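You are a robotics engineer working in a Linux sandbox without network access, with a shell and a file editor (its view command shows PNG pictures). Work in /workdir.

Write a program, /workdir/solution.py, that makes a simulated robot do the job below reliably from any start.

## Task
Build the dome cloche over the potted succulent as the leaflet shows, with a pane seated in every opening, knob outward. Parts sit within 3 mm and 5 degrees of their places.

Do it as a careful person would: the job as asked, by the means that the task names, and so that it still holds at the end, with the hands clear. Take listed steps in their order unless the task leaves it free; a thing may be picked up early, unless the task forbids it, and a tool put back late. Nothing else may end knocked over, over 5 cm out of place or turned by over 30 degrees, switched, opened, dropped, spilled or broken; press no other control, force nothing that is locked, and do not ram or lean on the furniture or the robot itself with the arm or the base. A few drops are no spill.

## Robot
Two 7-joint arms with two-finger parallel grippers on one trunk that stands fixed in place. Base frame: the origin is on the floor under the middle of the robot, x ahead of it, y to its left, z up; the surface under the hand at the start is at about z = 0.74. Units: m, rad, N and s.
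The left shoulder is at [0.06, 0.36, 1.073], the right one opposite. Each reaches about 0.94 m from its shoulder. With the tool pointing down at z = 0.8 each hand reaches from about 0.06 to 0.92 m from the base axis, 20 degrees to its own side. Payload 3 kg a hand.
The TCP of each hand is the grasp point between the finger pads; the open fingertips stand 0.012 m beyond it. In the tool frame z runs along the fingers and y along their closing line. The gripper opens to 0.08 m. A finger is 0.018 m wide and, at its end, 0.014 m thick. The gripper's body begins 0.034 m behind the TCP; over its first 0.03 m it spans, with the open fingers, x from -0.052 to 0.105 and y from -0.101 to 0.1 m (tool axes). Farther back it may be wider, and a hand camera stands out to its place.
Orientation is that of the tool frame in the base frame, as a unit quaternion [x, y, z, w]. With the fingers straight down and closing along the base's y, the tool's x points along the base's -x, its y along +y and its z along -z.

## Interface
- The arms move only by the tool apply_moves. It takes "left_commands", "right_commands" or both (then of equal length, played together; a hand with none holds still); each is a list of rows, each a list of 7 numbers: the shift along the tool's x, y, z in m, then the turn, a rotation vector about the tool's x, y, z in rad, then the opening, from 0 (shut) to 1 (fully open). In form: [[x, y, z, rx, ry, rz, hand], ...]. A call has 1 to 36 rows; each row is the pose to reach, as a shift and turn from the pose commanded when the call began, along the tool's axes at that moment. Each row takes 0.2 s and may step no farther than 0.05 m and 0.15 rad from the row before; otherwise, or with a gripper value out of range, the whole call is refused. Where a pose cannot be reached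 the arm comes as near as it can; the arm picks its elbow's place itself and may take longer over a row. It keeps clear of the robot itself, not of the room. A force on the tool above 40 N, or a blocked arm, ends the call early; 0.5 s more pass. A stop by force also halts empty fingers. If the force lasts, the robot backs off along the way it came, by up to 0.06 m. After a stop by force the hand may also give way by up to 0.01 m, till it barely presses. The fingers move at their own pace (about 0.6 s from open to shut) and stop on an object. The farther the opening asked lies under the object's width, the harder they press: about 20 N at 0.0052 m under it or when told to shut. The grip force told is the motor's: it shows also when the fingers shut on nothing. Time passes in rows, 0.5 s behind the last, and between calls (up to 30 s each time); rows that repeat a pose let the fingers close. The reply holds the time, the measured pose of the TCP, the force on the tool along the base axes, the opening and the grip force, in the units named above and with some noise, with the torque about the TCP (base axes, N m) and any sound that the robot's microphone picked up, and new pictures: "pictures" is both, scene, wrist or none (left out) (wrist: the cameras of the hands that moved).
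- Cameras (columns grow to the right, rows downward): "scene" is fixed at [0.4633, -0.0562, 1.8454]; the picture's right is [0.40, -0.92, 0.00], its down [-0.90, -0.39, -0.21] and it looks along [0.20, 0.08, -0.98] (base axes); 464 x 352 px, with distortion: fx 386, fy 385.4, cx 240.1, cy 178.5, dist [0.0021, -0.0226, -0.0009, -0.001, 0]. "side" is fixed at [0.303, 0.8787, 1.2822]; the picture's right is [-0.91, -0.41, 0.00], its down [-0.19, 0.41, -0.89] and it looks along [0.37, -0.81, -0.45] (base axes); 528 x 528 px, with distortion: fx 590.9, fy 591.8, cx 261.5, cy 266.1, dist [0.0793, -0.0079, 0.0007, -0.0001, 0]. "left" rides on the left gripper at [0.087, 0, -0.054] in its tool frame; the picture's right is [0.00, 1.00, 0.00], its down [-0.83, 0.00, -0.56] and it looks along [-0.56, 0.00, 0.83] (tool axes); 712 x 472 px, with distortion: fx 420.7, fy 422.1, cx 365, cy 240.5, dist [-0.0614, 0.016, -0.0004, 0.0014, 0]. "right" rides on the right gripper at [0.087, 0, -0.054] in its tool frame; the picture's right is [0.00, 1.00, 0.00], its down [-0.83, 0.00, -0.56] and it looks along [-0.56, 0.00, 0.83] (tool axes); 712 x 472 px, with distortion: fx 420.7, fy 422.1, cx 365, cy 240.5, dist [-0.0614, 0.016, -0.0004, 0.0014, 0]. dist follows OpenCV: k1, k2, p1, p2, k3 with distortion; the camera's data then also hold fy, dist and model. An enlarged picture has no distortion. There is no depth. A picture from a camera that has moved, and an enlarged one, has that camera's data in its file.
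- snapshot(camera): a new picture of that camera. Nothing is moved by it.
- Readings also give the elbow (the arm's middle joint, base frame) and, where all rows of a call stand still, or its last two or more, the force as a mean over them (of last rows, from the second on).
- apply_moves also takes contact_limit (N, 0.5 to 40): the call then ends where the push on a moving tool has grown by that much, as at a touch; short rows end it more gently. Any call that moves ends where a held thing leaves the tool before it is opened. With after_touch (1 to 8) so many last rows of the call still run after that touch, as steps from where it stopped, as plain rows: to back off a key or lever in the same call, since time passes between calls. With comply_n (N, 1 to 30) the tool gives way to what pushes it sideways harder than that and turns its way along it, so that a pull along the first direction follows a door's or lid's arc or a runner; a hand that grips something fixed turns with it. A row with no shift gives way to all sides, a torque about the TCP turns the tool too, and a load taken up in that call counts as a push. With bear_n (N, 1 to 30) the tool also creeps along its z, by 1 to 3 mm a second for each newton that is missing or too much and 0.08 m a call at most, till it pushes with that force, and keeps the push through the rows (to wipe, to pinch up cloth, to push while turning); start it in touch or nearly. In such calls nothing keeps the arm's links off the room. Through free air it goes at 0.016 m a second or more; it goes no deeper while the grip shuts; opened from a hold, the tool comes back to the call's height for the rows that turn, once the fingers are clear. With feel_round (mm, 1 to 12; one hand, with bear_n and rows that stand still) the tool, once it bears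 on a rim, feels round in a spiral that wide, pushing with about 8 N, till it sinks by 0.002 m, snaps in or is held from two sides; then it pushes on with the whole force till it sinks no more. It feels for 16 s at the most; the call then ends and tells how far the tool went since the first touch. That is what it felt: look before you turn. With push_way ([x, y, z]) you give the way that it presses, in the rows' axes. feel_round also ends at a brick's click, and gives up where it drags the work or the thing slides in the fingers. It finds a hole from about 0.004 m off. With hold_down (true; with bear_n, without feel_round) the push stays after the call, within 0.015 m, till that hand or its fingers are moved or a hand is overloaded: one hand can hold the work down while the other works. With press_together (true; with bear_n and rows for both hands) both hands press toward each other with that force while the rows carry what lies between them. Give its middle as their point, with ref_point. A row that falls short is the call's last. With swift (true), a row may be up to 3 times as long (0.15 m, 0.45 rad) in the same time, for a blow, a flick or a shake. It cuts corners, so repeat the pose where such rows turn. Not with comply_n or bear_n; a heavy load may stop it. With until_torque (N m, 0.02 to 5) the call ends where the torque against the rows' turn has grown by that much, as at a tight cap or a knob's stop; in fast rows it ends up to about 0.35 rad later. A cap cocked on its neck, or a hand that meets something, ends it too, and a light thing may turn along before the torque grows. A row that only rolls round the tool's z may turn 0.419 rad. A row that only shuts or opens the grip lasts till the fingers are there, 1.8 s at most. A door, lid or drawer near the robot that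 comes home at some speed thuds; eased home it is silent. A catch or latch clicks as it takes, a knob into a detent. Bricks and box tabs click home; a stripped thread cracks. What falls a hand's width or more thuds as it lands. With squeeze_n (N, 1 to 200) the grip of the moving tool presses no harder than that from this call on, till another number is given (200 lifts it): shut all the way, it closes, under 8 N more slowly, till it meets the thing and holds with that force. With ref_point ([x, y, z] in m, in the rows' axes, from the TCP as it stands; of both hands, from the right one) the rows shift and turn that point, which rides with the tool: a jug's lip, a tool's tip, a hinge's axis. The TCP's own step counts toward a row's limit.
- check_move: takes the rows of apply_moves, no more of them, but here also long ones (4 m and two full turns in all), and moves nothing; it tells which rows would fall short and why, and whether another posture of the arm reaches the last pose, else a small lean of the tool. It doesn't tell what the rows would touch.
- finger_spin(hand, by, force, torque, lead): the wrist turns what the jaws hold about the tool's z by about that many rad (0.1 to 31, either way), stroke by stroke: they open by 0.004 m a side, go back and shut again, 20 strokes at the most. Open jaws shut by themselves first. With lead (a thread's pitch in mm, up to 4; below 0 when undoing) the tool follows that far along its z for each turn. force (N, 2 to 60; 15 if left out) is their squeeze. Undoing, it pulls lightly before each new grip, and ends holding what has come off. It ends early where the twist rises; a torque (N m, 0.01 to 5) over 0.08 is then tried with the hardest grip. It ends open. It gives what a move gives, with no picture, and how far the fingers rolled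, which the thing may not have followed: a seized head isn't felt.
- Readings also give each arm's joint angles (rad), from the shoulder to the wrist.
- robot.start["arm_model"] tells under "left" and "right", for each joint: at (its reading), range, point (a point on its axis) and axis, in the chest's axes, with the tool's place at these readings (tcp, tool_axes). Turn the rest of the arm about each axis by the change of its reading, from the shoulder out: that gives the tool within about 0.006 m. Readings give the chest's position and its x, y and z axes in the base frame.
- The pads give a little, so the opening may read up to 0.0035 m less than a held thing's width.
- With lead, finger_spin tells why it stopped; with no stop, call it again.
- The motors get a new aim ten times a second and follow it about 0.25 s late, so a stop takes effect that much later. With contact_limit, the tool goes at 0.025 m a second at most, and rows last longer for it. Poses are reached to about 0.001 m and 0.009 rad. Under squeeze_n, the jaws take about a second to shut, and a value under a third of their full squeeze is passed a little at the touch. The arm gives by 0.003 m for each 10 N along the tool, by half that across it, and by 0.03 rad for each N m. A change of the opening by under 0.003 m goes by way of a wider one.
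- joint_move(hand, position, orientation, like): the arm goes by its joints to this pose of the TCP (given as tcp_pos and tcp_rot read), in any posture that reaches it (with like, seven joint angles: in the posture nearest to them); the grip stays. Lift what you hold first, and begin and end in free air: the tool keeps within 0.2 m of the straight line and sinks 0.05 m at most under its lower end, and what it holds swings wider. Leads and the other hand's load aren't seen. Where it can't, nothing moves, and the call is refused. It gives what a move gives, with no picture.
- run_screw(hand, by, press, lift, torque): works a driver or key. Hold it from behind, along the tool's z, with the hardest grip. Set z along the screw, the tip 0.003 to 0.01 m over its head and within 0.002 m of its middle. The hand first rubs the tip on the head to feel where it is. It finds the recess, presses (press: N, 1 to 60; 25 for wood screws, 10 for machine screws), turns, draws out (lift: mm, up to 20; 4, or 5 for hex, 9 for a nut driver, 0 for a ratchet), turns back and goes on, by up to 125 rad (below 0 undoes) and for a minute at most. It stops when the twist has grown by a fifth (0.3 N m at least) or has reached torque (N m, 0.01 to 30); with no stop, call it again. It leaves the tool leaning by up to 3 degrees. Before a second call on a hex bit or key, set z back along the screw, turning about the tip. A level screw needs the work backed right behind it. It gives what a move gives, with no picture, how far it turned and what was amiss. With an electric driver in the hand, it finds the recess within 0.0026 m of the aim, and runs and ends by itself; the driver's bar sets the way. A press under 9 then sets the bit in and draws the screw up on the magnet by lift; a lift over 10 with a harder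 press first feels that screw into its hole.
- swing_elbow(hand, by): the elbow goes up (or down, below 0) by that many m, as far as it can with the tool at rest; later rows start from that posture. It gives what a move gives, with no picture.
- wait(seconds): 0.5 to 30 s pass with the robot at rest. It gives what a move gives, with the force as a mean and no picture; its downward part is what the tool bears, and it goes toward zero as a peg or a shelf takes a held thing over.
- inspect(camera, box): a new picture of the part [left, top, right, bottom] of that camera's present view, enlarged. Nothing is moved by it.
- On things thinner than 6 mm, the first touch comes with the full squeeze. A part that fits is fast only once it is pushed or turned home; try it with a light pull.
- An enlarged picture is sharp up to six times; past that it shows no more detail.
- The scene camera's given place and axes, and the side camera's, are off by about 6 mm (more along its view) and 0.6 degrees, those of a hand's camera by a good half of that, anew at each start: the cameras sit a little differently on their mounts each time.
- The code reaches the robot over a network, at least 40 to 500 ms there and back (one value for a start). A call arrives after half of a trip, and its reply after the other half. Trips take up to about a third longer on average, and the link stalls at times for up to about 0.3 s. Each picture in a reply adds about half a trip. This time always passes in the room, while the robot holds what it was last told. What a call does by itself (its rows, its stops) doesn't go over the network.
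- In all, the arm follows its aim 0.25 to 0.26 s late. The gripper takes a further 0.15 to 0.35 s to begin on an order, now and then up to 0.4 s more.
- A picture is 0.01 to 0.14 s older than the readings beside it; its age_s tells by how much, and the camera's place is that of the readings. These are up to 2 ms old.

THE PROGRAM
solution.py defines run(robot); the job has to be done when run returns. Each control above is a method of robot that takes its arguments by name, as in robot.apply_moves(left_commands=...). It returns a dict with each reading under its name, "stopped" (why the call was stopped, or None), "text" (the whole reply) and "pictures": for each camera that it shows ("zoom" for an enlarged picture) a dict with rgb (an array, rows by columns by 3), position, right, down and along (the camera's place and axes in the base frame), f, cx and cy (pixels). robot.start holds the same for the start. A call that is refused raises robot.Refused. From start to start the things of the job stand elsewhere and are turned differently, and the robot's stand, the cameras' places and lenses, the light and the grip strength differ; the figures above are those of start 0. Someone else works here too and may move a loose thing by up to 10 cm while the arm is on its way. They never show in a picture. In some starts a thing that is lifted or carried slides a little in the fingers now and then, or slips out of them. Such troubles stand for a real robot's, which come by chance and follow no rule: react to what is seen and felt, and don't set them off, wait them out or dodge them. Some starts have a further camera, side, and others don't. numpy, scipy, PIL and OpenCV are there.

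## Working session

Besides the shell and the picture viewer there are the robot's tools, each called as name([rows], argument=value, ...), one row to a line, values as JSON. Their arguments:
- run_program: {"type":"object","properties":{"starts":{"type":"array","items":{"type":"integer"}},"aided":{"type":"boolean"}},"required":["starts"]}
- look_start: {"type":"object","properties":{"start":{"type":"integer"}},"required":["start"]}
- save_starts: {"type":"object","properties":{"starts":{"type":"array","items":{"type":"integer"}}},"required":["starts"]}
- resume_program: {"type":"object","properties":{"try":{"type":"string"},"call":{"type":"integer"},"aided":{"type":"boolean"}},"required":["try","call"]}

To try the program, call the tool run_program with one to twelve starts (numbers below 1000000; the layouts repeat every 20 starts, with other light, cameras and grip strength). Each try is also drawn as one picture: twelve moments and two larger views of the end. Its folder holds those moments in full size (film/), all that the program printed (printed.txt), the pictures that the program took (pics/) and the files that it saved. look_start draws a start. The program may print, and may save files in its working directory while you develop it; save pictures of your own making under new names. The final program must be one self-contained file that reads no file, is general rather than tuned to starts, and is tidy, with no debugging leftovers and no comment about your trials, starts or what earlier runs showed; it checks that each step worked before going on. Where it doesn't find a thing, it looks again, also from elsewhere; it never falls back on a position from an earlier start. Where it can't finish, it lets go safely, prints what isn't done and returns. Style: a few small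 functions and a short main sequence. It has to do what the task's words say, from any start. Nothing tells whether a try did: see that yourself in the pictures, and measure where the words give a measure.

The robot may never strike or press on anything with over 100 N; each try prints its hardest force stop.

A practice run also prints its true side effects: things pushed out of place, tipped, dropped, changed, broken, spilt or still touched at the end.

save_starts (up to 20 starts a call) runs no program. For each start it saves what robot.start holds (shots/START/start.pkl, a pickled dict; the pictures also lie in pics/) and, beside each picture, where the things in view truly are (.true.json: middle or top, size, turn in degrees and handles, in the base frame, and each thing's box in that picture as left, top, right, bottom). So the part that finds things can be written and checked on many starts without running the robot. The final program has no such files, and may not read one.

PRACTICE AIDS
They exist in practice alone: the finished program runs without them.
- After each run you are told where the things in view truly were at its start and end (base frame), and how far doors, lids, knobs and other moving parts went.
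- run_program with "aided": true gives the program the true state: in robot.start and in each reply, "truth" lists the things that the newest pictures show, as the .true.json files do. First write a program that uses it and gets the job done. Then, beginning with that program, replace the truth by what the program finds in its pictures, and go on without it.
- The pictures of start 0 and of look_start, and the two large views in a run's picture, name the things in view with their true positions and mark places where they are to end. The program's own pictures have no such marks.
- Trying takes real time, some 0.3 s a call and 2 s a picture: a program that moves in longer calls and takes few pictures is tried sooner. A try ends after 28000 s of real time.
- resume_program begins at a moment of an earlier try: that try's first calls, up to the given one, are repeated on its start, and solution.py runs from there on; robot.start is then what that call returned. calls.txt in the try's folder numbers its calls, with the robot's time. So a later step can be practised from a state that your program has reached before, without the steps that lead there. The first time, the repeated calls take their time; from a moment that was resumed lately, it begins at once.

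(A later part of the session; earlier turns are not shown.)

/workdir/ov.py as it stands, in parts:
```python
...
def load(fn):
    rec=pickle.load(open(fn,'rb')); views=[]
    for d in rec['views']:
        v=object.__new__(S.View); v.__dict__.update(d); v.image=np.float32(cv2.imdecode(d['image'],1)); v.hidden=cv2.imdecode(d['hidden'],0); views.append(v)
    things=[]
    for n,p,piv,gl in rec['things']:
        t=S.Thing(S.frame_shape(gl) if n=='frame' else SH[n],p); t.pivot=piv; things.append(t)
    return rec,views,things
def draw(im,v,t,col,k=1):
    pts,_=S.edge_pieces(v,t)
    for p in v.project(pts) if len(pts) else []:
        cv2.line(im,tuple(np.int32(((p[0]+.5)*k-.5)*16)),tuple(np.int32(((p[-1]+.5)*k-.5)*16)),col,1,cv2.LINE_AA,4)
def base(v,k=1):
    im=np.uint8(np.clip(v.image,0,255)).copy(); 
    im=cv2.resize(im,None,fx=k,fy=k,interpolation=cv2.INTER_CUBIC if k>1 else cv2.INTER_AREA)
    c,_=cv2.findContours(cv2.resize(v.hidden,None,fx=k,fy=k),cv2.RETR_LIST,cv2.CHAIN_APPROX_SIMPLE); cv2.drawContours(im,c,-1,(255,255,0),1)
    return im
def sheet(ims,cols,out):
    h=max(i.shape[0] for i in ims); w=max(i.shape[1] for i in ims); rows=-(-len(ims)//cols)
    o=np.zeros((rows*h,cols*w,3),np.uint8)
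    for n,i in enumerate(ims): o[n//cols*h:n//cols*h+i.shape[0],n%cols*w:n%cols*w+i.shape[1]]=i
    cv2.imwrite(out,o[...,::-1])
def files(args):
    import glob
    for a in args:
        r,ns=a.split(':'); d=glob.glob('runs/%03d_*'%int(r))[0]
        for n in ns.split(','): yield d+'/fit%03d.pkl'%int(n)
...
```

```bash
cd /workdir && cut -c1-215 runs/006_start0/printed.txt | grep -v "look n" | head -130
```

```text
  LOC 1 deck ok s1.00 [759.9 128.6 739.8] y7.2 t0.0 moved [ 1.9  0.4 -0.2] [ 0.  -0.   1.2] (find<survey)
  MOUNT 2 [-3.9  3.1 -0.2] [-1.   1.3 -0.2] [763.5 124.3 740. ] y7.2 t0.0 [0.97]
t21 l move<travel<park n22 [620.5 420.2 949.1] y-45.1 t0.3 e[-0.2  0.5  0.9] op80.0/0 F[0.1 0.3 0.3] M0.03 q[-0.2  0.2  0.1  2.1 -0.   0.8 -0.9] 
  MOUNT 7 [-1.8 -1.9  2.1] [ 3.3  2.  -0. ] [ 728.3 -101.5  748. ] y16.3 t0.0 [1.0, 0.9, 1.0, 1.0]
  LOC 8 pot ok s0.63 [ 886.8 -114.1  747.5] y3.3 t0.0 moved [ 0.3  0.6 -0.5] [-0.   0.   3.3] (find<place_pot)
t50 r move<travel<pick n9 [ 851.2 -124.3  841.6] y-165.2 t29.9 e[-0.8  0.7  2.3] op64.9/0 F[ 0.1 -0.3 -0.2] M0.03 q[ 0.   1.   0.4  1.3 -0.7  0.4 -2.7] 
  LOC 9 pot ok s0.88 [ 886.  -114.6  748. ] y-0.0 t0.0 moved [-0.7 -0.5 -0. ] [ 0.  0. -0.] (pick<place_pot)
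t53 r move<pick<place_pot n6 [ 885.2 -114.3  780.2] y-164.9 t30.2 e[-0.  -0.5 -1.4] op64.9/0 F[-0.2 -0.4  0.2] M0.03 q[ 0.1  1.3  0.4  0.9 -0.6  0.5 -2.8] 
t55 r grip<pick<place_pot n2 [ 885.2 -114.2  780.1] y-164.9 t30.2 e[-0.  -0.1  0.1] op46.5/20 F[-0.3  0.2  0.5] M0.04 q[ 0.1  1.3  0.4  0.9 -0.6  0.5 -2.8] 
t56 r move<place_pot<run n3 [ 885.7 -114.1  807.5] y-164.9 t30.2 e[0.1 0.  0.8] op46.5/21 F[ 0.5  0.1 -0.2] M0.02 q[ 0.1  1.3  0.4  1.  -0.6  0.5 -2.8] 
t60 r move<insert<place_pot n13 [769.8  70.1 809.6] y-157.8 t30.0 e[ 1.   0.1 -1.1] op46.4/20 F[ 0.6  0.1 -0.2] M0.02 q[ 0.3  1.1  0.3  1.2 -0.8  0.4 -2.5] 
  LOC 10 pot ok s0.82 [770.6  70.6 779.3] y7.1 t0.2 moved [ 1.2 -0.7 -1.4] [0. 0. 0.] (measure<insert)
  LOC 11 deck ok s1.00 [763.1 124.1 739.9] y7.2 t0.3 moved [-0.4 -0.1 -0.1] [-0.3  0.   0. ] (measure<insert)
  ERR [  0.7 -54.2  25.2] [ 0.3  0.2 -0.1]
t62 r move<settle<insert n4 [762.4 124.  799. ] y-157.7 t30.0 e[0.2 0.  0.3] op46.4/20 F[ 0.2  0.8 -1.6] M0.04 q[ 0.4  1.2  0.3  1.  -0.7  0.5 -2.5] 
t65 r press<insert<place_pot n16 [762.2 123.8 786.6] y-157.2 t30.2 e[ 3.3  0.1 -5.6] op46.4/20 F[0.2 0.  0.7] M0.04 q[ 0.4  1.3  0.3  1.  -0.7  0.5 -2.5] stopped in row 14 (right hand): TOUCH
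t67 r release<place_pot<run n2 [761.8 123.7 786.5] y-157.2 t30.2 e[-0.4 -0.1 -0.1] op56.2/0 F[0.5 0.9 1. ] M0.02 q[ 0.4  1.3  0.3  1.  -0.7  0.5 -2.5] 
t69 r move<release<place_pot n6 [726.3 109.6 851.1] y-157.1 t30.2 e[-0.5 -0.3 -0. ] op56.2/0 F[ 0.2 -0.1 -0.2] M0.04 q[ 0.4  1.   0.3  1.3 -0.8  0.4 -2.4] 
  LOC 12 pot ok s0.96 [763.2 123.8 753.9] y7.2 t0.3 moved [ 0.1 -0.4 -0. ] [-0. -0.  0.] (place_pot<run)
t72 r move<travel<park n12 [ 617.1 -239.1  949.8] y149.6 t0.2 e[-3.   0.7  0.2] op56.2/0 F[-0.3  0.1 -0.4] M0.05 q[-0.2  0.2  0.4  2.1 -0.1  0.8 -2.3] 
  LOC 13 fram ok s0.57 [818.7 401.4 739.9] y17.3 t0.0 moved [-0.1 -2.6 -0.1] [-0.  -0.  -0.7] (find<place_frame)
t81 l move<travel<pick n15 [790.7 393.8 910.7] y-72.8 t0.3 e[ 1.   0.5 -0.2] op31.2/0 F[-0.1  0.3  1. ] M0.01 q[-0.2  0.8  0.2  1.4 -0.2  1.  -1.2] 
  LOC 14 fram ok s0.82 [819.3 400.9 740. ] y17.3 t0.0 moved [ 0.4 -0.7  0. ] [ 0. -0. -0.] (pick<place_frame)
t83 l move<pick<place_frame n6 [792.  391.8 835.9] y-72.8 t0.3 e[-0.5  0.8 -0.4] op31.2/0 F[1.  0.5 0.3] M0.02 q[-0.2  0.9  0.2  1.4 -0.2  0.9 -1.2] 
t85 l grip<pick<place_frame n2 [792.2 391.8 836.4] y-72.8 t0.3 e[-0.1  0.2 -0.5] op11.8/20 F[0.7 0.  1.9] M0.07 q[-0.2  0.9  0.2  1.4 -0.2  0.9 -1.2] 
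t90 l move<place_frame<run n20 [734.1 119.9 918.4] y-82.9 t0.2 e[-0.4 -0.7  1.9] op11.8/20 F[-0.2 -0.2 -1.7] M0.04 q[ 0.1  0.7  0.3  1.5 -0.2  1.  -1. ] 
t92 l move<insert<place_frame n4 [734.5 120.  885.7] y-82.9 t0.7 e[-0.6 -0.3 -0.4] op11.8/19 F[ 0.2  0.6 -1.6] M0.08 q[ 0.1  0.7  0.3  1.5 -0.2  0.9 -1. ] 
  LOC 15 fram ok s0.80 [763.5 123.6 789.1] y7.2 t0.6 moved [0.2 0.3 0.3] [-0.2 -0.  -0. ] (measure<insert)
  ERR [ 0.3 -0.8 35.3] [-0.2 -0.2  0. ]
t94 l move<settle<insert n3 [734.5 121.1 864.6] y-82.9 t0.7 e[ 0.8  0.1 -0.1] op11.8/20 F[ 0.2  0.3 -1.6] M0.04 q[ 0.1  0.8  0.3  1.5 -0.3  0.9 -1. ] 
t95 l move<settle<insert n2 [734.7 119.2 864.4] y-82.9 t0.2 e[-1.1  0.1  0.2] op11.8/20 F[-0.1  0.3 -1.6] M0.04 q[ 0.1  0.8  0.3  1.5 -0.3  0.9 -1. ] 
t96 l move<settle<insert n2 [734.4 120.3 864.8] y-82.9 t0.3 e[ 0.1 -0.1 -0.3] op11.8/20 F[-0.6 -0.2 -1. ] M0.06 q[ 0.1  0.8  0.3  1.5 -0.3  0.9 -1. ] 
t100 l press<insert<place_frame n16 [735.2 120.6 850.6] y-82.9 t0.6 e[ 0.3  0.7 -4.1] op11.8/20 F[ 0.6 -0.6  0.8] M0.11 q[ 0.1  0.8  0.3  1.5 -0.3  0.9 -1. ] stopped in row 16 (left hand): TOUCH
  LOC 16 fram ok s0.83 [763.9 125.1 754.1] y7.3 t0.1 moved [ 0.1  0.1 -0.2] [-0.   0.3 -0. ] (measure<insert)
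  ERR [0.9 0.8 0.3] [ 0.2 -0.1  0. ]
t102 l release<place_frame<run n2 [735.2 120.7 850.6] y-82.5 t0.9 e[ 0.1  0.  -0. ] op22.0/0 F[-0.5  0.4 -0.1] M0.03 q[ 0.1  0.8  0.3  1.5 -0.3  0.9 -1. ] 
t104 l move<release<place_frame n7 [734.9 121.4 925.7] y-82.5 t0.9 e[-0.2 -1.  -0.1] op22.0/0 F[-0.5 -0.5  0.6] M0.05 q[ 0.1  0.7  0.3  1.5 -0.2  1.  -1. ] 
  LOC 17 fram ok s0.84 [763.9 124.8 754. ] y7.4 t0.1 moved [-0.  -0.4 -0.1] [-0.1  0.   0.1] (place_frame<run)
t106 l move<travel<pick n3 [735.  121.3 924.8] y-82.7 t0.2 e[ 0.3  0.4 -0.3] op30.9/0 F[ 0.7 -0.5  0.6] M0.02 q[ 0.1  0.7  0.3  1.5 -0.2  1.  -1. ] 
  LOC 18 fram ok s0.85 [764.  124.8 754. ] y7.4 t0.0 moved [ 0.1 -0.  -0. ] [-0. -0.  0.] (pick<turn_deck)
t109 l move<pick<turn_deck n6 [734.3 120.7 849.3] y-82.7 t0.2 e[-0.2 -0.5  0.2] op30.9/0 F[0.4 0.2 0. ] M0.01 q[ 0.1  0.8  0.3  1.5 -0.3  0.9 -1. ] 
t110 l grip<pick<turn_deck n2 [734.4 120.8 849.3] y-82.7 t0.2 e[0.1 0.1 0. ] op11.8/20 F[ 0.7 -0.1 -0.2] M0.06 q[ 0.1  0.8  0.3  1.5 -0.3  0.9 -1. ] 
t114 l move<turn_deck<glaze n12 [739.7 108.9 849.2] y-41.2 t0.1 e[-0.1 -0.2  0.1] op23.2/20 F[-0.3 -0.7  1. ] M0.65 q[ 0.2  0.8  0.2  1.4 -0.1  0.9 -0.3] 
t115 l release<turn_deck<glaze n2 [739.7 108.9 849.1] y-40.2 t0.1 e[0.  0.  0.1] op32.9/0 F[-0.2  0.3  0. ] M0.02 q[ 0.2  0.8  0.2  1.4 -0.1  0.9 -0.3] 
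t118 l move<release<turn_deck n6 [740.2 109.4 923.9] y-40.2 t0.1 e[-0.1  0.6  0.2] op32.9/0 F[0.6 0.3 0.2] M0.02 q[ 0.2  0.7  0.2  1.4 -0.1  1.  -0.3] 
  LOC 19 fram ok s0.79 [766.9 120.1 754. ] y19.0 t0.0 moved [-0.9 -5.1 -0. ] [ -0.  -0. -13.] (turn_deck<glaze)
t120 l move<travel<pick n6 [738.6 109.7 924.1] y-70.8 t0.1 e[-0.7 -0.7  0.4] op31.0/0 F[0.  0.2 0.3] M0.06 q[ 0.2  0.7  0.3  1.4 -0.2  1.  -0.8] 
  LOC 20 fram ok s0.84 [766.7 119.8 754. ] y19.0 t0.0 moved [-0.3 -0.2 -0. ] [-0.  0. -0.] (pick<turn_deck)
t123 l move<pick<turn_deck n6 [739.9 110.9 850. ] y-71.3 t0.5 e[ 0.3  1.3 -0.5] op31.0/0 F[ 0.7  0.9 -0.4] M0.03 q[ 0.2  0.8  0.2  1.4 -0.2  0.9 -0.8] 
t125 l grip<pick<turn_deck n2 [739.7 110.5 850.2] y-71.0 t0.1 e[-0.3 -0.3 -0.2] op11.7/20 F[-0.5 -0.4  0. ] M0.11 q[ 0.2  0.8  0.2  1.4 -0.2  0.9 -0.8] 
t128 l move<turn_deck<glaze n11 [740.1 110.6 850.1] y-27.9 t0.2 e[1.  0.4 0.1] op22.4/20 F[-0.8 -0.1  1.9] M0.47 q[ 0.3  0.8  0.1  1.4 -0.1  0.9 -0.1] 
t129 l release<turn_deck<glaze n2 [740.3 110.5 850.2] y-26.9 t0.2 e[-0.2  0.  -0.1] op32.4/0 F[ 0.6 -1.1 -0.6] M0.03 q[ 0.3  0.8  0.1  1.4 -0.1  0.9 -0.1] 
t132 l move<release<turn_deck n7 [740.2 110.1 924.3] y-26.9 t0.2 e[-0.2 -0.2  0.9] op32.4/0 F[ 0.  -0.3 -0.3] M0.03 q[ 0.3  0.7  0.1  1.4 -0.1  1.  -0.1] 
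  LOC 21 fram ok s0.81 [764.2 126.5 754. ] y32.9 t0.0 moved [ 0.1  1.7 -0. ] [0.  0.  0.9] (turn_deck<glaze)
t135 l move<travel<park n10 [619.4 420.  951.9] y-44.8 t0.3 e[ 0.4 -0.4 -1.9] op32.4/0 F[-0.2 -0.5  0.3] M0.02 q[-0.2  0.2  0.1  2.2 -0.   0.8 -0.9] 
t141 r move<travel<pick n9 [ 644.6 -183.2  839.7] y151.5 t0.2 e[ 0.6 -0.5  0.3] op32.2/0 F[-0.3  0.   0.1] M0.04 q[-0.1  0.6  0.4  2.  -0.3  0.7 -2.1] 
  LOC 27 five ok s0.55 [ 642.  -182.6  748. ] y151.0 t0.0 moved [ 1.9  0.1 -0. ] [-0.   0.  -0.4] (pick<glaze)
t144 r move<pick<glaze n6 [ 641.3 -182.6  766. ] y151.1 t0.1 e[-0.6  0.4 -1. ] op32.2/0 F[-0.2 -0.2 -0.1] M0.05 q[-0.   0.7  0.3  2.  -0.4  0.5 -2.1] 
t145 r grip<pick<glaze n2 [ 641.3 -182.6  765.9] y151.1 t0.3 e[-0.   0.   0.1] op13.4/20 F[0.  0.3 0.4] M0.04 q[-0.   0.7  0.3  1.9 -0.4  0.6 -2.1] 
t147 r move<glaze<run n3 [ 640.3 -183.1  792.1] y151.1 t0.3 e[-0.6  0.9  0.8] op13.4/20 F[-0.2  0.   0.1] M0.02 q[-0.   0.6  0.3  2.  -0.4  0.6 -2.1] 
t148 r move<travel<glaze n5 [635.  -73.1 792.1] y176.6 t0.3 e[ 1.4 -0.8  0.8] op13.4/20 F[-0.1  0.4 -0.2] M0.02 q[ 0.1  0.8  0.4  1.8 -0.5  0.7 -2.3] 
t151 r move<travel<glaze n10 [620.1 133.5 822.4] y177.0 t63.4 e[ 0.5  0.3 -1.2] op13.4/20 F[-0.2 -0.3 -0.8] M0.03 q[ 1.1  0.9 -0.4  1.6 -1.6  0.6 -0.7] 
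t153 r move<insert<glaze n3 [633.9 132.9 814.2] y177.0 t63.4 e[-0.7  0.2 -0.1] op13.4/20 F[0.3 0.3 0.5] M0.04 q[ 1.1  0.9 -0.4  1.6 -1.6  0.6 -0.7] 
  LOC 28 five ok s1.00 [650.1 132.2 807.6] y177.4 t63.7 moved [ 0.6  0.2 -0.5] [-0.2  0.2 -0.5] (measure<insert)
  LOC 29 fram ok s0.86 [764.2 126.8 754.1] y33.0 t0.3 moved [0.2 0.2 0.1] [-0.3  0.   0. ] (measure<insert)
  ERR [-0.2  0.9 25.6] [0.1 0.1 0.4]
t154 r move<settle<insert n2 [648.6 132.6 807. ] y176.8 t63.1 e[ 0.3  0.3 -0.2] op13.4/20 F[ 0.3  0.6 -0.5] M0.04 q[ 1.1  1.  -0.4  1.5 -1.6  0.6 -0.8] 
t158 r press<insert<glaze n12 [657.7 133.  802. ] y176.8 t63.2 e[-0.2 -0.5 -2.9] op13.4/20 F[ 0.4  0.5 -0.1] M0.05 q[ 1.1  1.  -0.4  1.5 -1.6  0.5 -0.8] stopped in row 12 (right hand): TOUCH
  LOC 30 five ok s1.00 [674.1 131.9 795.3] y177.0 t63.6 moved [0.1 0.4 0.2] [-0.  -0.   0.1] (measure<insert)
  LOC 31 fram ok s0.86 [766.2 126.2 754. ] y32.9 t0.2 moved [ 1.4 -1.5 -0.2] [ 0.1  0.1 -0. ] (measure<insert)
  ERR [ 1.  -0.5  0.5] [-0.1  0.1 -0.1]
t159 r release<glaze<run n2 [657.7 133.  802. ] y176.8 t63.2 e[0. 0. 0.] op23.1/0 F[ 0.3 -0.6 -0.8] M0.05 q[ 1.1  1.  -0.4  1.5 -1.6  0.5 -0.8] 
t162 r move<release<glaze n6 [589.9 136.4 835.5] y176.8 t63.2 e[-0.6  0.3 -0.7] op23.1/0 F[-0.2 -0.1  0.6] M0.02 q[ 1.2  0.8 -0.4  1.7 -1.6  0.6 -0.7] 
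  LOC 32 five ok s1.00 [674.3 132.  794.8] y176.9 t63.1 moved [ 0.4 -0.1 -0.5] [ 0.4 -0.4  0.1] (glaze<run)
t165 r move<travel<park n13 [ 619.6 -241.6  949. ] y149.9 t0.2 e[0.5 1.6 1. ] op23.1/0 F[ 0.2  0.8 -0.7] M0.04 q[ 0.2  0.2  0.   2.1 -0.   0.8 -2.4] 
t169 l move<travel<pick n13 [744.1 144.5 923.7] y-129.1 t0.3 e[0.3 0.8 0.8] op30.4/0 F[-0.6  0.2  0.9] M0.03 q[ 0.   0.7  0.3  1.5 -0.3  1.  -1.8] 
  LOC 33 fram ok s0.82 [765.8 126.6 754. ] y32.9 t0.0 moved [-0.1  0.5 -0. ] [ 0.  0. -0.] (pick<turn_deck)
t171 l move<pick<turn_deck n6 [743.2 145.1 849.9] y-129.0 t0.3 e[ 0.1  0.3 -0.4] op30.4/0 F[-0.3 -0.1  0.3] M0.04 q[ 0.1  0.8  0.3  1.5 -0.3  0.9 -1.8] 
t173 l grip<pick<turn_deck n2 [743.2 145.3 850. ] y-129.0 t0.3 e[ 0.2 -0.1 -0.1] op11.8/20 F[-0.2  1.  -0.2] M0.05 q[ 0.1  0.8  0.3  1.5 -0.3  0.9 -1.8] 
t178 l move<turn_deck<glaze n24 [739.3 109.7 849.7] y-28.0 t0.3 e[ 0.6 -0.3  0.3] op21.8/20 F[-1.4  1.7  0.4] M0.62 q[ 0.4  0.8  0.   1.4 -0.   0.9 -0.1] 
t180 l release<turn_deck<glaze n2 [740.  110.  849.8] y-27.1 t0.3 e[-0.5  0.6 -0.1] op31.7/0 F[ 0.3 -0.3  1. ] M0.02 q[ 0.4  0.8  0.   1.4 -0.   0.9 -0.1] 
t182 l move<release<turn_deck n6 [738.9 109.8 925.2] y-27.1 t0.3 e[ 1.  -0.2 -0.4] op31.7/0 F[-0.1 -0.6  0.1] M0.02 q[ 0.4  0.7  0.   1.4 -0.   1.  -0.1] 
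  LOC 34 fram ok s0.82 [763.9 125.8 754. ] y105.6 t0.0 moved [ 1.   0.9 -0. ] [0.  0.  1.6] (turn_deck<glaze)
t186 l move<travel<park n10 [619.3 421.  949.6] y-45.0 t0.2 e[1.2 0.2 0.4] op31.7/0 F[-0.3  0.6 -0.2] M0.06 q[-0.   0.2 -0.1  2.2  0.   0.8 -0.9] 
  LOC 35 five NO s0.40 [719.2  68.5 748. ] y-25.4 t0.0 moved [0. 0. 0.] [0. 0. 0.] (find<choose_pane)
t192 r move<travel<pick n8 [ 722.2 -191.3  839.5] y157.3 t0.4 e[0.6 0.7 0.5] op32.1/0 F[ 0.2  0.5 -0.4] M0.03 q[ 0.2  0.7  0.   1.7 -0.   0.8 -2.5] 
  LOC 40 five ok s0.85 [ 720.7 -189.4  748. ] y157.1 t0.0 moved [ 1.6 -0.4 -0. ] [ 0.  -0.  -0.1] (pick<glaze)
t194 r move<pick<glaze n6 [ 721.3 -188.5  765.9] y157.3 t0.3 e[ 0.2 -1.1 -0.9] op32.1/0 F[-0.1  0.3  0.3] M0.06 q[ 0.2  0.8  0.   1.6 -0.1  0.7 -2.5] 
t196 r grip<pick<glaze n2 [ 721.3 -188.4  766. ] y157.3 t0.3 e[-0.  -0.1 -0.1] op13.1/20 F[0.  0.7 0.4] M0.03 q[ 0.2  0.8  0.   1.6 -0.1  0.7 -2.5] 
t197 r move<glaze<run n3 [ 721.4 -188.6  792.4] y157.3 t0.3 e[0.2 0.1 0.6] op13.1/20 F[-0.5 -0.5  0. ] M0.03 q[ 0.2  0.8  0.   1.6 -0.1  0.7 -2.5] 
t199 r move<travel<glaze n6 [633.2 -72.4 792.1] y177.6 t0.4 e[-1.  -0.6  0.9] op13.1/20 F[ 1.  -0.3 -0.5] M0.03 q[ 0.3  0.7  0.1  1.8 -0.1  0.6 -2.5] 
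t202 r move<travel<glaze n10 [620.7 132.1 822.7] y178.0 t63.4 e[ 0.3  0.8 -0.4] op13.1/20 F[-0.6  0.4 -0.6] M0.04 q[ 1.7  1.3 -1.1  1.7 -0.5  0.1 -1.3] 
t203 r move<insert<glaze n3 [634.7 132.8 815.2] y177.4 t63.9 e[-0.1 -0.5  0.5] op13.1/19 F[-0.6  0.  -0.6] M0.02 q[ 1.6  1.4 -1.1  1.7 -0.5  0.1 -1.2] 
  LOC 41 five ok s0.80 [648.4 132.4 812.3] y177.8 t63.7 moved [ 3.7 -1.1 -4.4] [ 0.8 -0.1  0.2] (measure<insert)
  LOC 42 fram ok s0.80 [763.8 125.7 754. ] y105.6 t0.2 moved [-0.1  0.1  0. ] [-0.   0.2  0. ] (measure<insert)
  ERR [-3.9 -1.7 28.9] [-0.7  0.2 -0.4]
t205 r move<settle<insert n3 [650.2 129.2 803.1] y177.4 t63.4 e[-0.   1.3 -0.4] op13.1/20 F[ 0.  -0.7 -0.5] M0.04 q[ 1.6  1.4 -1.1  1.6 -0.5  0.1 -1.3] 
t206 r move<settle<insert n2 [650.6 130.9 803.2] y177.4 t63.8 e[ 0.2 -0.4 -0.2] op13.1/20 F[ 0.  -0.6 -0.2] M0.03 q[ 1.6  1.4 -1.1  1.6 -0.5  0.1 -1.3] 
t208 r press<insert<glaze n12 [652.  130.9 803.6] y177.4 t63.8 e[  1.2  -0.2 -12.1] op13.1/20 F[-0.4 -0.3  0. ] M0.04 q[ 1.6  1.4 -1.1  1.6 -0.5  0.1 -1.3] stopped in row 3 (right hand): TOUCH
  LOC 43 five ok s0.80 [664.5 130.2 802.5] y177.8 t63.7 moved [ 1.1  0.2 -1.9] [-0.3  0.1 -0.2] (measure<insert)
  LOC 44 fram ok s0.83 [765.1 125.3 753.7] y105.5 t0.3 moved [-0.7 -1.1 -0.3] [ 0.   0.  -0.1] (measure<insert)
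  ERR [-2.  -0.3 11.4] [0.6 0.1 0.5]
t210 r move<insert<glaze n2 [652.6 130.8 802.8] y177.3 t63.6 e[ 1.5 -0.3 -1.5] op13.1/20 F[-1.  -0.5  6.3] M0.06 q[ 1.6  1.4 -1.1  1.6 -0.5  0.1 -1.2] 
t211 r move<insert<glaze n3 [639.2 130.7 805.6] y177.0 t63.8 e[-1.9  0.3  1.3] op13.1/19 F[ 0.3  0.1 -0.4] M0.03 q[ 1.6  1.4 -1.1  1.6 -0.5  0.1 -1.2] 
  LOC 45 five ok s0.73 [649.7 130.9 809.1] y177.4 t62.8 moved [ 3.5 -0.5 -3.9] [ 2.1 -0.9  1.3] (measure<insert)
  LOC 46 fram ok s0.83 [765.3 125.6 754. ] y105.5 t0.3 moved [ 0.2 -0.3  0.3] [ 0. -0. -0.] (measure<insert)
  ERR [-0.9 -0.1 27.5] [-1.7 -0.7 -1.3]
t213 r move<settle<insert n2 [652.3 130.1 798.4] y177.3 t64.5 e[ 0.5  0.2 -3.7] op13.1/20 F[-10.6  -5.3   7.5] M0.14 q[ 1.6  1.4 -1.1  1.6 -0.5  0.2 -1.3] 
t214 r move<settle<insert n2 [653.6 131.4 798.1] y177.3 t64.9 e[ 0.8 -1.2 -2.5] op13.1/20 F[-16.7  -5.   12.2] M0.09 q[ 1.6  1.4 -1.1  1.6 -0.5  0.2 -1.3] 
t215 r move<settle<insert n2 [654.  131.6 798. ] y177.2 t64.6 e[ 0.8 -1.5 -2.1] op13.1/20 F[-16.7  -2.3  15. ] M0.12 q[ 1.6  1.4 -1.1  1.6 -0.5  0.2 -1.3] 
t216 r press<insert<glaze n13 [653.8 131.5 797.7] y177.2 t64.6 e[  0.7  -0.7 -15.1] op13.1/20 F[-3.6 -0.3  3. ] M0.05 q[ 1.6  1.4 -1.1  1.6 -0.5  0.2 -1.3] stopped in row 2 (right hand): TOUCH
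  LOC 47 five ok s0.82 [666.  131.7 795.3] y175.7 t60.3 moved [-4.3 -0.6  3.7] [ 1.4 -3.4  2.5] (measure<insert)
  LOC 48 fram ok s0.82 [767.5 125.6 753.8] y104.8 t0.3 moved [-0.6 -2.1 -0.2] [ 0.   0.  -0.7] (measure<insert)
  ERR [ 5.  -0.3  8.9] [-1.8 -3.2 -2.4]
t218 r move<insert<glaze n2 [654.6 133.2 801.8] y178.3 t67.8 e[-0.1 -1.7 -1.5] op13.1/20 F[-4.4  1.8  2.8] M0.18 q[ 1.6  1.4 -1.1  1.5 -0.5  0.2 -1.3] 
t220 r move<insert<glaze n3 [643.3 129.6 808. ] y178.8 t68.2 e[-0.1  2.3  2.2] op13.1/20 F[0.2 0.6 0.5] M0.03 q[ 1.6  1.4 -1.1  1.6 -0.5  0.2 -1.2] 
  LOC 49 five ok s0.82 [655.5 129.7 806.4] y177.3 t63.4 moved [ 0.1 -0.  -0.2] [ 0.1 -0.2  0.1] (measure<insert)
  LOC 50 fram ok s0.79 [767.9 125.5 754.1] y104.9 t0.3 moved [-0.2 -0.4  0.3] [-0.1  0.   0. ] (measure<insert)
  ERR [ 0.   2.3 23.4] [-0.  -0.2  0.2]
t221 r move<settle<insert n2 [655.6 131.9 802.7] y178.3 t68.6 e[ 0.8 -0.6 -1.2] op13.1/20 F[-2.  -0.7  3. ] M0.06 q[ 1.6  1.5 -1.1  1.5 -0.5  0.2 -1.2] 
t222 r move<settle<insert n2 [656.2 132.  802.9] y178.6 t68.1 e[ 1.3 -0.7 -0.7] op13.1/20 F[-1.9 -0.3  5.3] M0.10 q[ 1.6  1.4 -1.1  1.5 -0.5  0.2 -1.3] 
t224 r move<settle<insert n2 [656.2 131.9 802.8] y178.2 t68.4 e[ 1.2 -0.6 -0.7] op13.1/20 F[-1.4  1.   6.6] M0.15 q[ 1.6  1.4 -1.1  1.5 -0.5  0.2 -1.2] 
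t225 r press<insert<glaze n12 [656.1 131.  802.8] y178.2 t68.4 e[  2.    1.3 -13.6] op13.1/20 F[0.8 0.9 2.3] M0.09 q[ 1.6  1.4 -1.1  1.5 -0.5  0.2 -1.2] stopped in row 2 (right hand): TOUCH
  LOC 51 five ok s0.75 [667.8 131.4 802.3] y177.0 t63.4 moved [ 0.9 -0.  -0.9] [ 1.2 -0.3  0.7] (measure<insert)
  LOC 52 fram ok s0.77 [768.1 125.1 754. ] y104.9 t0.3 moved [-0.5 -0.1 -0.1] [ 0.1 -0.   0.1] (measure<insert)
  ERR [-1.7 -0.7 11. ] [-1.1 -0.1 -0.8]
t226 r move<insert<glaze n2 [655.6 131.2 802.8] y178.2 t68.7 e[ 1.7 -0.4 -2.3] op13.1/20 F[-1.7  0.8 11.2] M0.18 q[ 1.6  1.4 -1.1  1.5 -0.5  0.3 -1.3] 
t228 r move<insert<glaze n3 [643.7 129.6 802.9] y178.3 t68.6 e[-4.   0.9  2.8] op13.0/20 F[-0.5  0.1  0.4] M0.04 q[ 1.6  1.4 -1.1  1.6 -0.5  0.3 -1.2] 
  LOC 53 five ok s0.75 [655.4 129.8 802.7] y176.7 t63.7 moved [ 0.2  0.1 -0.1] [-0.1  0.1  0.4] (measure<insert)
  LOC 54 fram ok s0.80 [767.4 124.5 754.1] y105.5 t0.4 moved [-0.4  0.8  0.1] [-0.   0.   0.6] (measure<insert)
```

View /workdir/runs/006_start0/film.png

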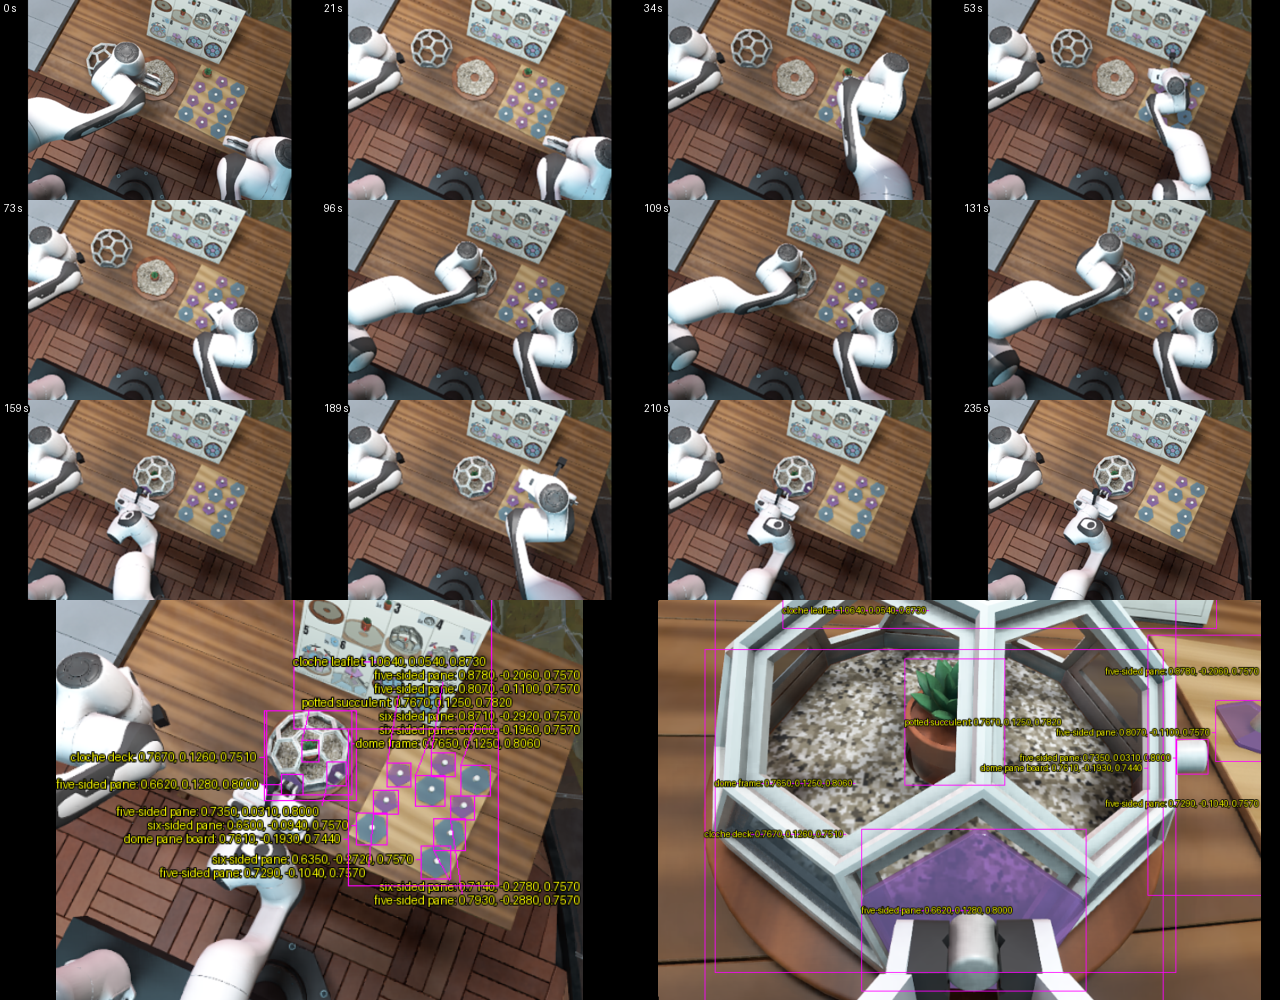

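```bash
cd /workdir && cat > crop.py <<'E'
"""crop.py out cols scale x0,y0,x1,y1 run:n,n"""
import sys; from ov import *
out,cols,k=sys.argv[1],int(sys.argv[2]),float(sys.argv[3]); x0,y0,x1,y1=[int(int(a)*k) for a in sys.argv[4].split(',')]; ims=[]
for fn in files(sys.argv[5:]):
    rec,views,things=load(fn); v=views[-1]; im=base(v,k)
    for t,a in zip(things,rec['after']):
        if t.shape.edges is None: draw(im,v,t,(255,0,0),k)
        t.pose=a; draw(im,v,t,(0,255,0),k)
    im=im[y0:y1,x0:x1].copy(); cv2.putText(im,fn[5:8]+':'+fn[-7:-4]+' %.2f'%rec['score'][0],(5,18),0,.6,(255,255,255),2); ims.append(im)
sheet(ims,cols,out)
E
python3 crop.py v/a.png 2 2 190,180,550,472 6:28,41,45,27
```

```text
(no output)
```

View /workdir/v/a.png

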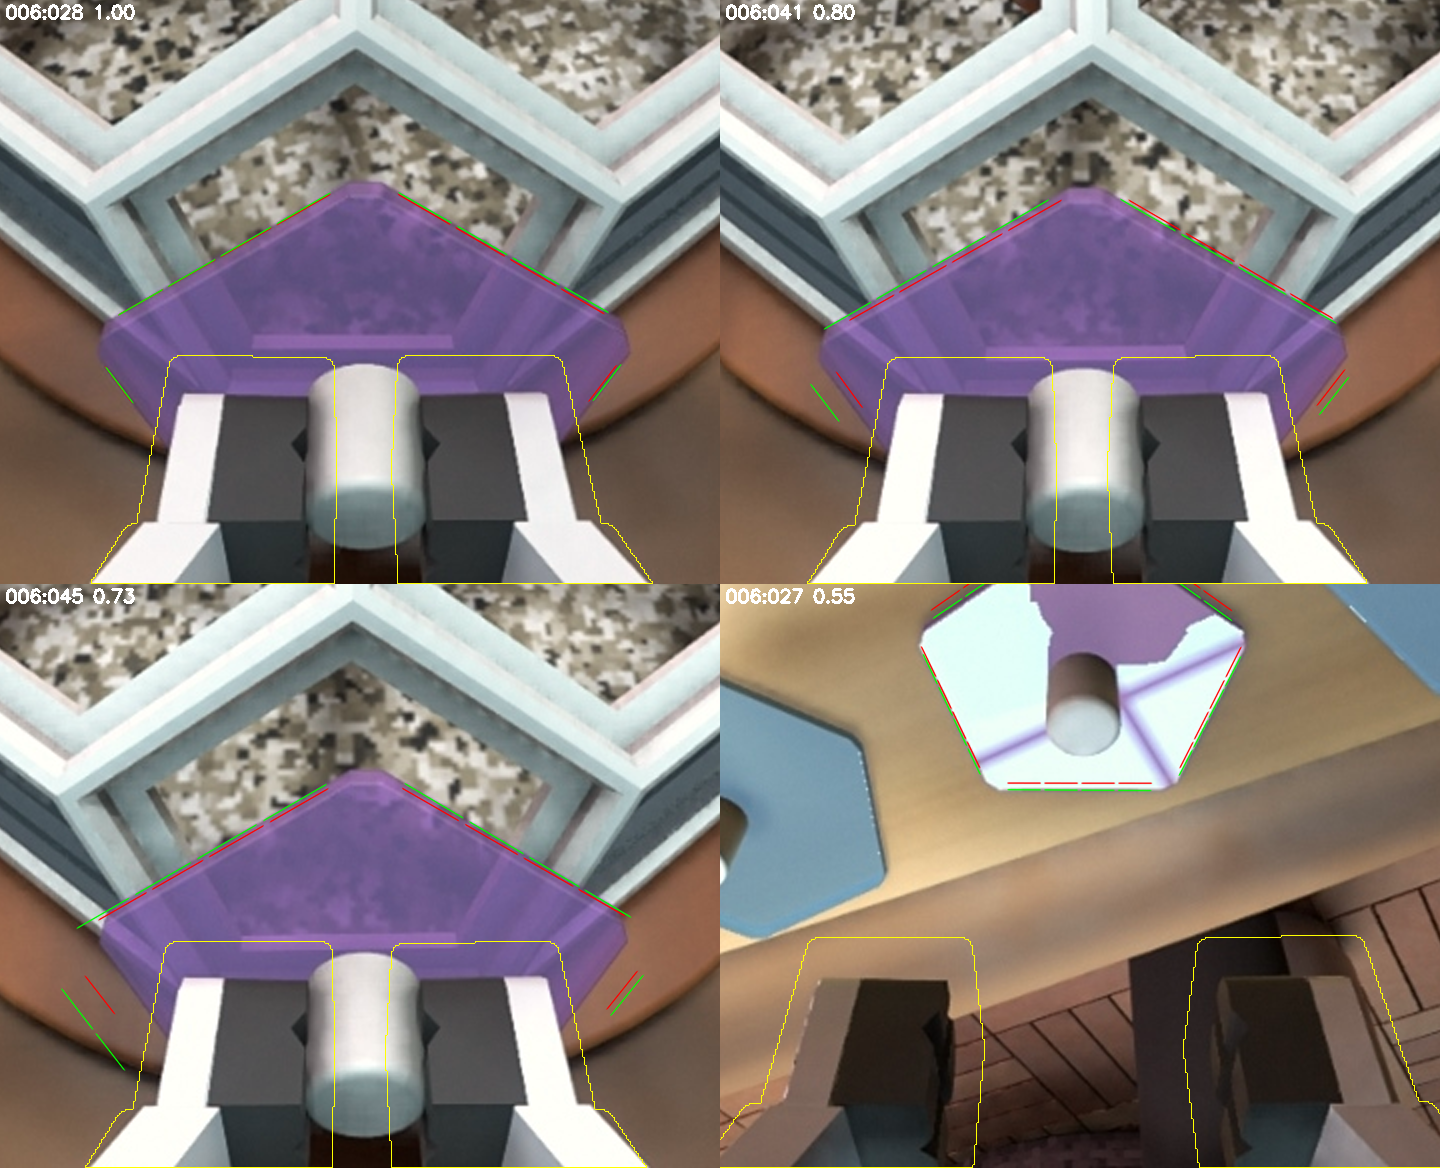

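```bash
cd /workdir && cat kin.py | head -60; python3 - <<'E'
import pickle, numpy as np
from scipy.spatial.transform import Rotation as R
s=pickle.load(open('/workdir/shots/0/start.pkl','rb')); m=s['arm_model']['right']
np.set_printoptions(precision=3,suppress=True)
def pts(q):
    T=np.eye(4); out=[]
    for k in range(7):
        p=np.array(m['point'][k]); a=np.array(m['axis'][k]); out.append(T[:3,:3]@p+T[:3,3])
        A=np.eye(4); A[:3,:3]=R.from_rotvec(a*(q[k]-m['at'][k])).as_matrix(); A[:3,3]=p-A[:3,:3]@p; T=T@A
    out.append(T[:3,:3]@m['tcp']+T[:3,3]); return np.array(out)+s['chest position']
for q in ([1.1,1.0,-0.4,1.5,-1.6,0.55,-0.8],[1.6,1.4,-1.1,1.55,-0.5,0.2,-1.2],[1.7,1.3,-1.1,1.7,-.5,.1,-1.3],[0.1,1.3,0.4,0.9,-0.6,0.5,-2.8]): print(pts(q)[[3,4,6,7]].tolist().__repr__() and pts(q)[[3,4,6,7]].ravel())
E
```

```text
import numpy as np,pickle
from scipy.spatial.transform import Rotation as Rot
from lib0 import Rz,Ry,Rx,DOWN
np.set_printoptions(precision=2,suppress=True,linewidth=200)
st=pickle.load(open('shots/0/start.pkl','rb'))
def rv(w):return cv2.Rodrigues(np.asarray(w,float))[0]
import cv2
class K:
    def __init__(s,side):
        m=st['arm_model'][side];s.at=np.array(m['at']);s.rng=np.array(m['range']);s.pt=np.array(m['point'])+st['chest position'];s.ax=np.array(m['axis']);s.tcp=np.array(m['tcp'])+st['chest position'];s.R=np.array(m['tool_axes']).T
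    def fk(s,q):
        R=np.eye(3);t=np.zeros(3);P=[];A=[]
        for p,a,d in zip(s.pt,s.ax,q-s.at):
            P.append(R@p+t);A.append(R@a);R=R@rv(a*d);t=P[-1]-R@p
        return R@s.tcp+t,R@s.R,np.array(P),np.array(A)
    def ik(s,p,R,q,m=.12):
        q=np.array(q,float);lo,hi=s.rng[:,0]+m,s.rng[:,1]-m;lo[3]=.62
        for i in range(80):
            pp,RR,P,A=s.fk(q);e=np.r_[p-pp,.3*cv2.Rodrigues(R@RR.T)[0].ravel()]
            if np.linalg.norm(e)<1e-4:return q
            J=np.r_[np.cross(A,pp-P).T,.3*A.T]
            for _ in range(2):
                dq=J.T@np.linalg.solve(J@J.T+1e-4*np.eye(6),e);J[:,((q<=lo)&(dq<0))|((q>=hi)&(dq>0))]=0
            q=np.clip(q+dq*min(1,.3/abs(dq).max()),lo,hi)
if __name__=='__main__':
  k=K('right');rng=np.random.default_rng(0)
  for deck in((.70,.10),(.76,.12),(.81,.14)):
    for tilt,rad in((63.4,.116),(48,.116),(37.4,.113)):
      for az in(150,165,180,195,210,225,240,255):
        pol=np.radians(63.4 if rad==.116 else 37.4);n=Rz(np.radians(az))@Ry(pol)@[0,0,1]
        p=np.r_[deck,.7504]+rad*n;R=Rz(np.radians(az))@Ry(np.radians(tilt))@DOWN
        sol=[]
        for i in range(30):
            q=k.ik(p,R,[0,.5,0,1.5,0,0,0]+rng.normal(size=7)*[.6,.3,.6,.3,1.6,.6,1.5]-[0,0,0,0,0,0,1])
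            if q is not None:
                P=k.fk(q)[2];sol.append((np.min(np.minimum(q-k.rng[:,0],k.rng[:,1]-q)),P[3,2],P[4,2],q))
        sol=[s for s in sol if s[1]>1.0]
        if not sol:print(deck,tilt,az,'none');continue
        b=max(sol,key=lambda s:min(s[0],.5)+s[1]);print(deck,tilt,az,len(sol),'marg %.2f elbow %.2f wrist %.2f'%b[:3],b[3])
[ 0.228 -0.101  1.18   0.486  0.082  0.946  0.554  0.137  0.839  0.643
  0.133  0.794]
[ 0.124 -0.04   1.09   0.461  0.088  0.934  0.553  0.164  0.863  0.645
  0.157  0.825]
[ 0.092 -0.039  1.121  0.428  0.084  0.959  0.511  0.169  0.887  0.601
  0.171  0.843]
[ 0.38  -0.296  1.084  0.722 -0.164  0.944  0.836 -0.102  0.894  0.883
 -0.086  0.807]
```

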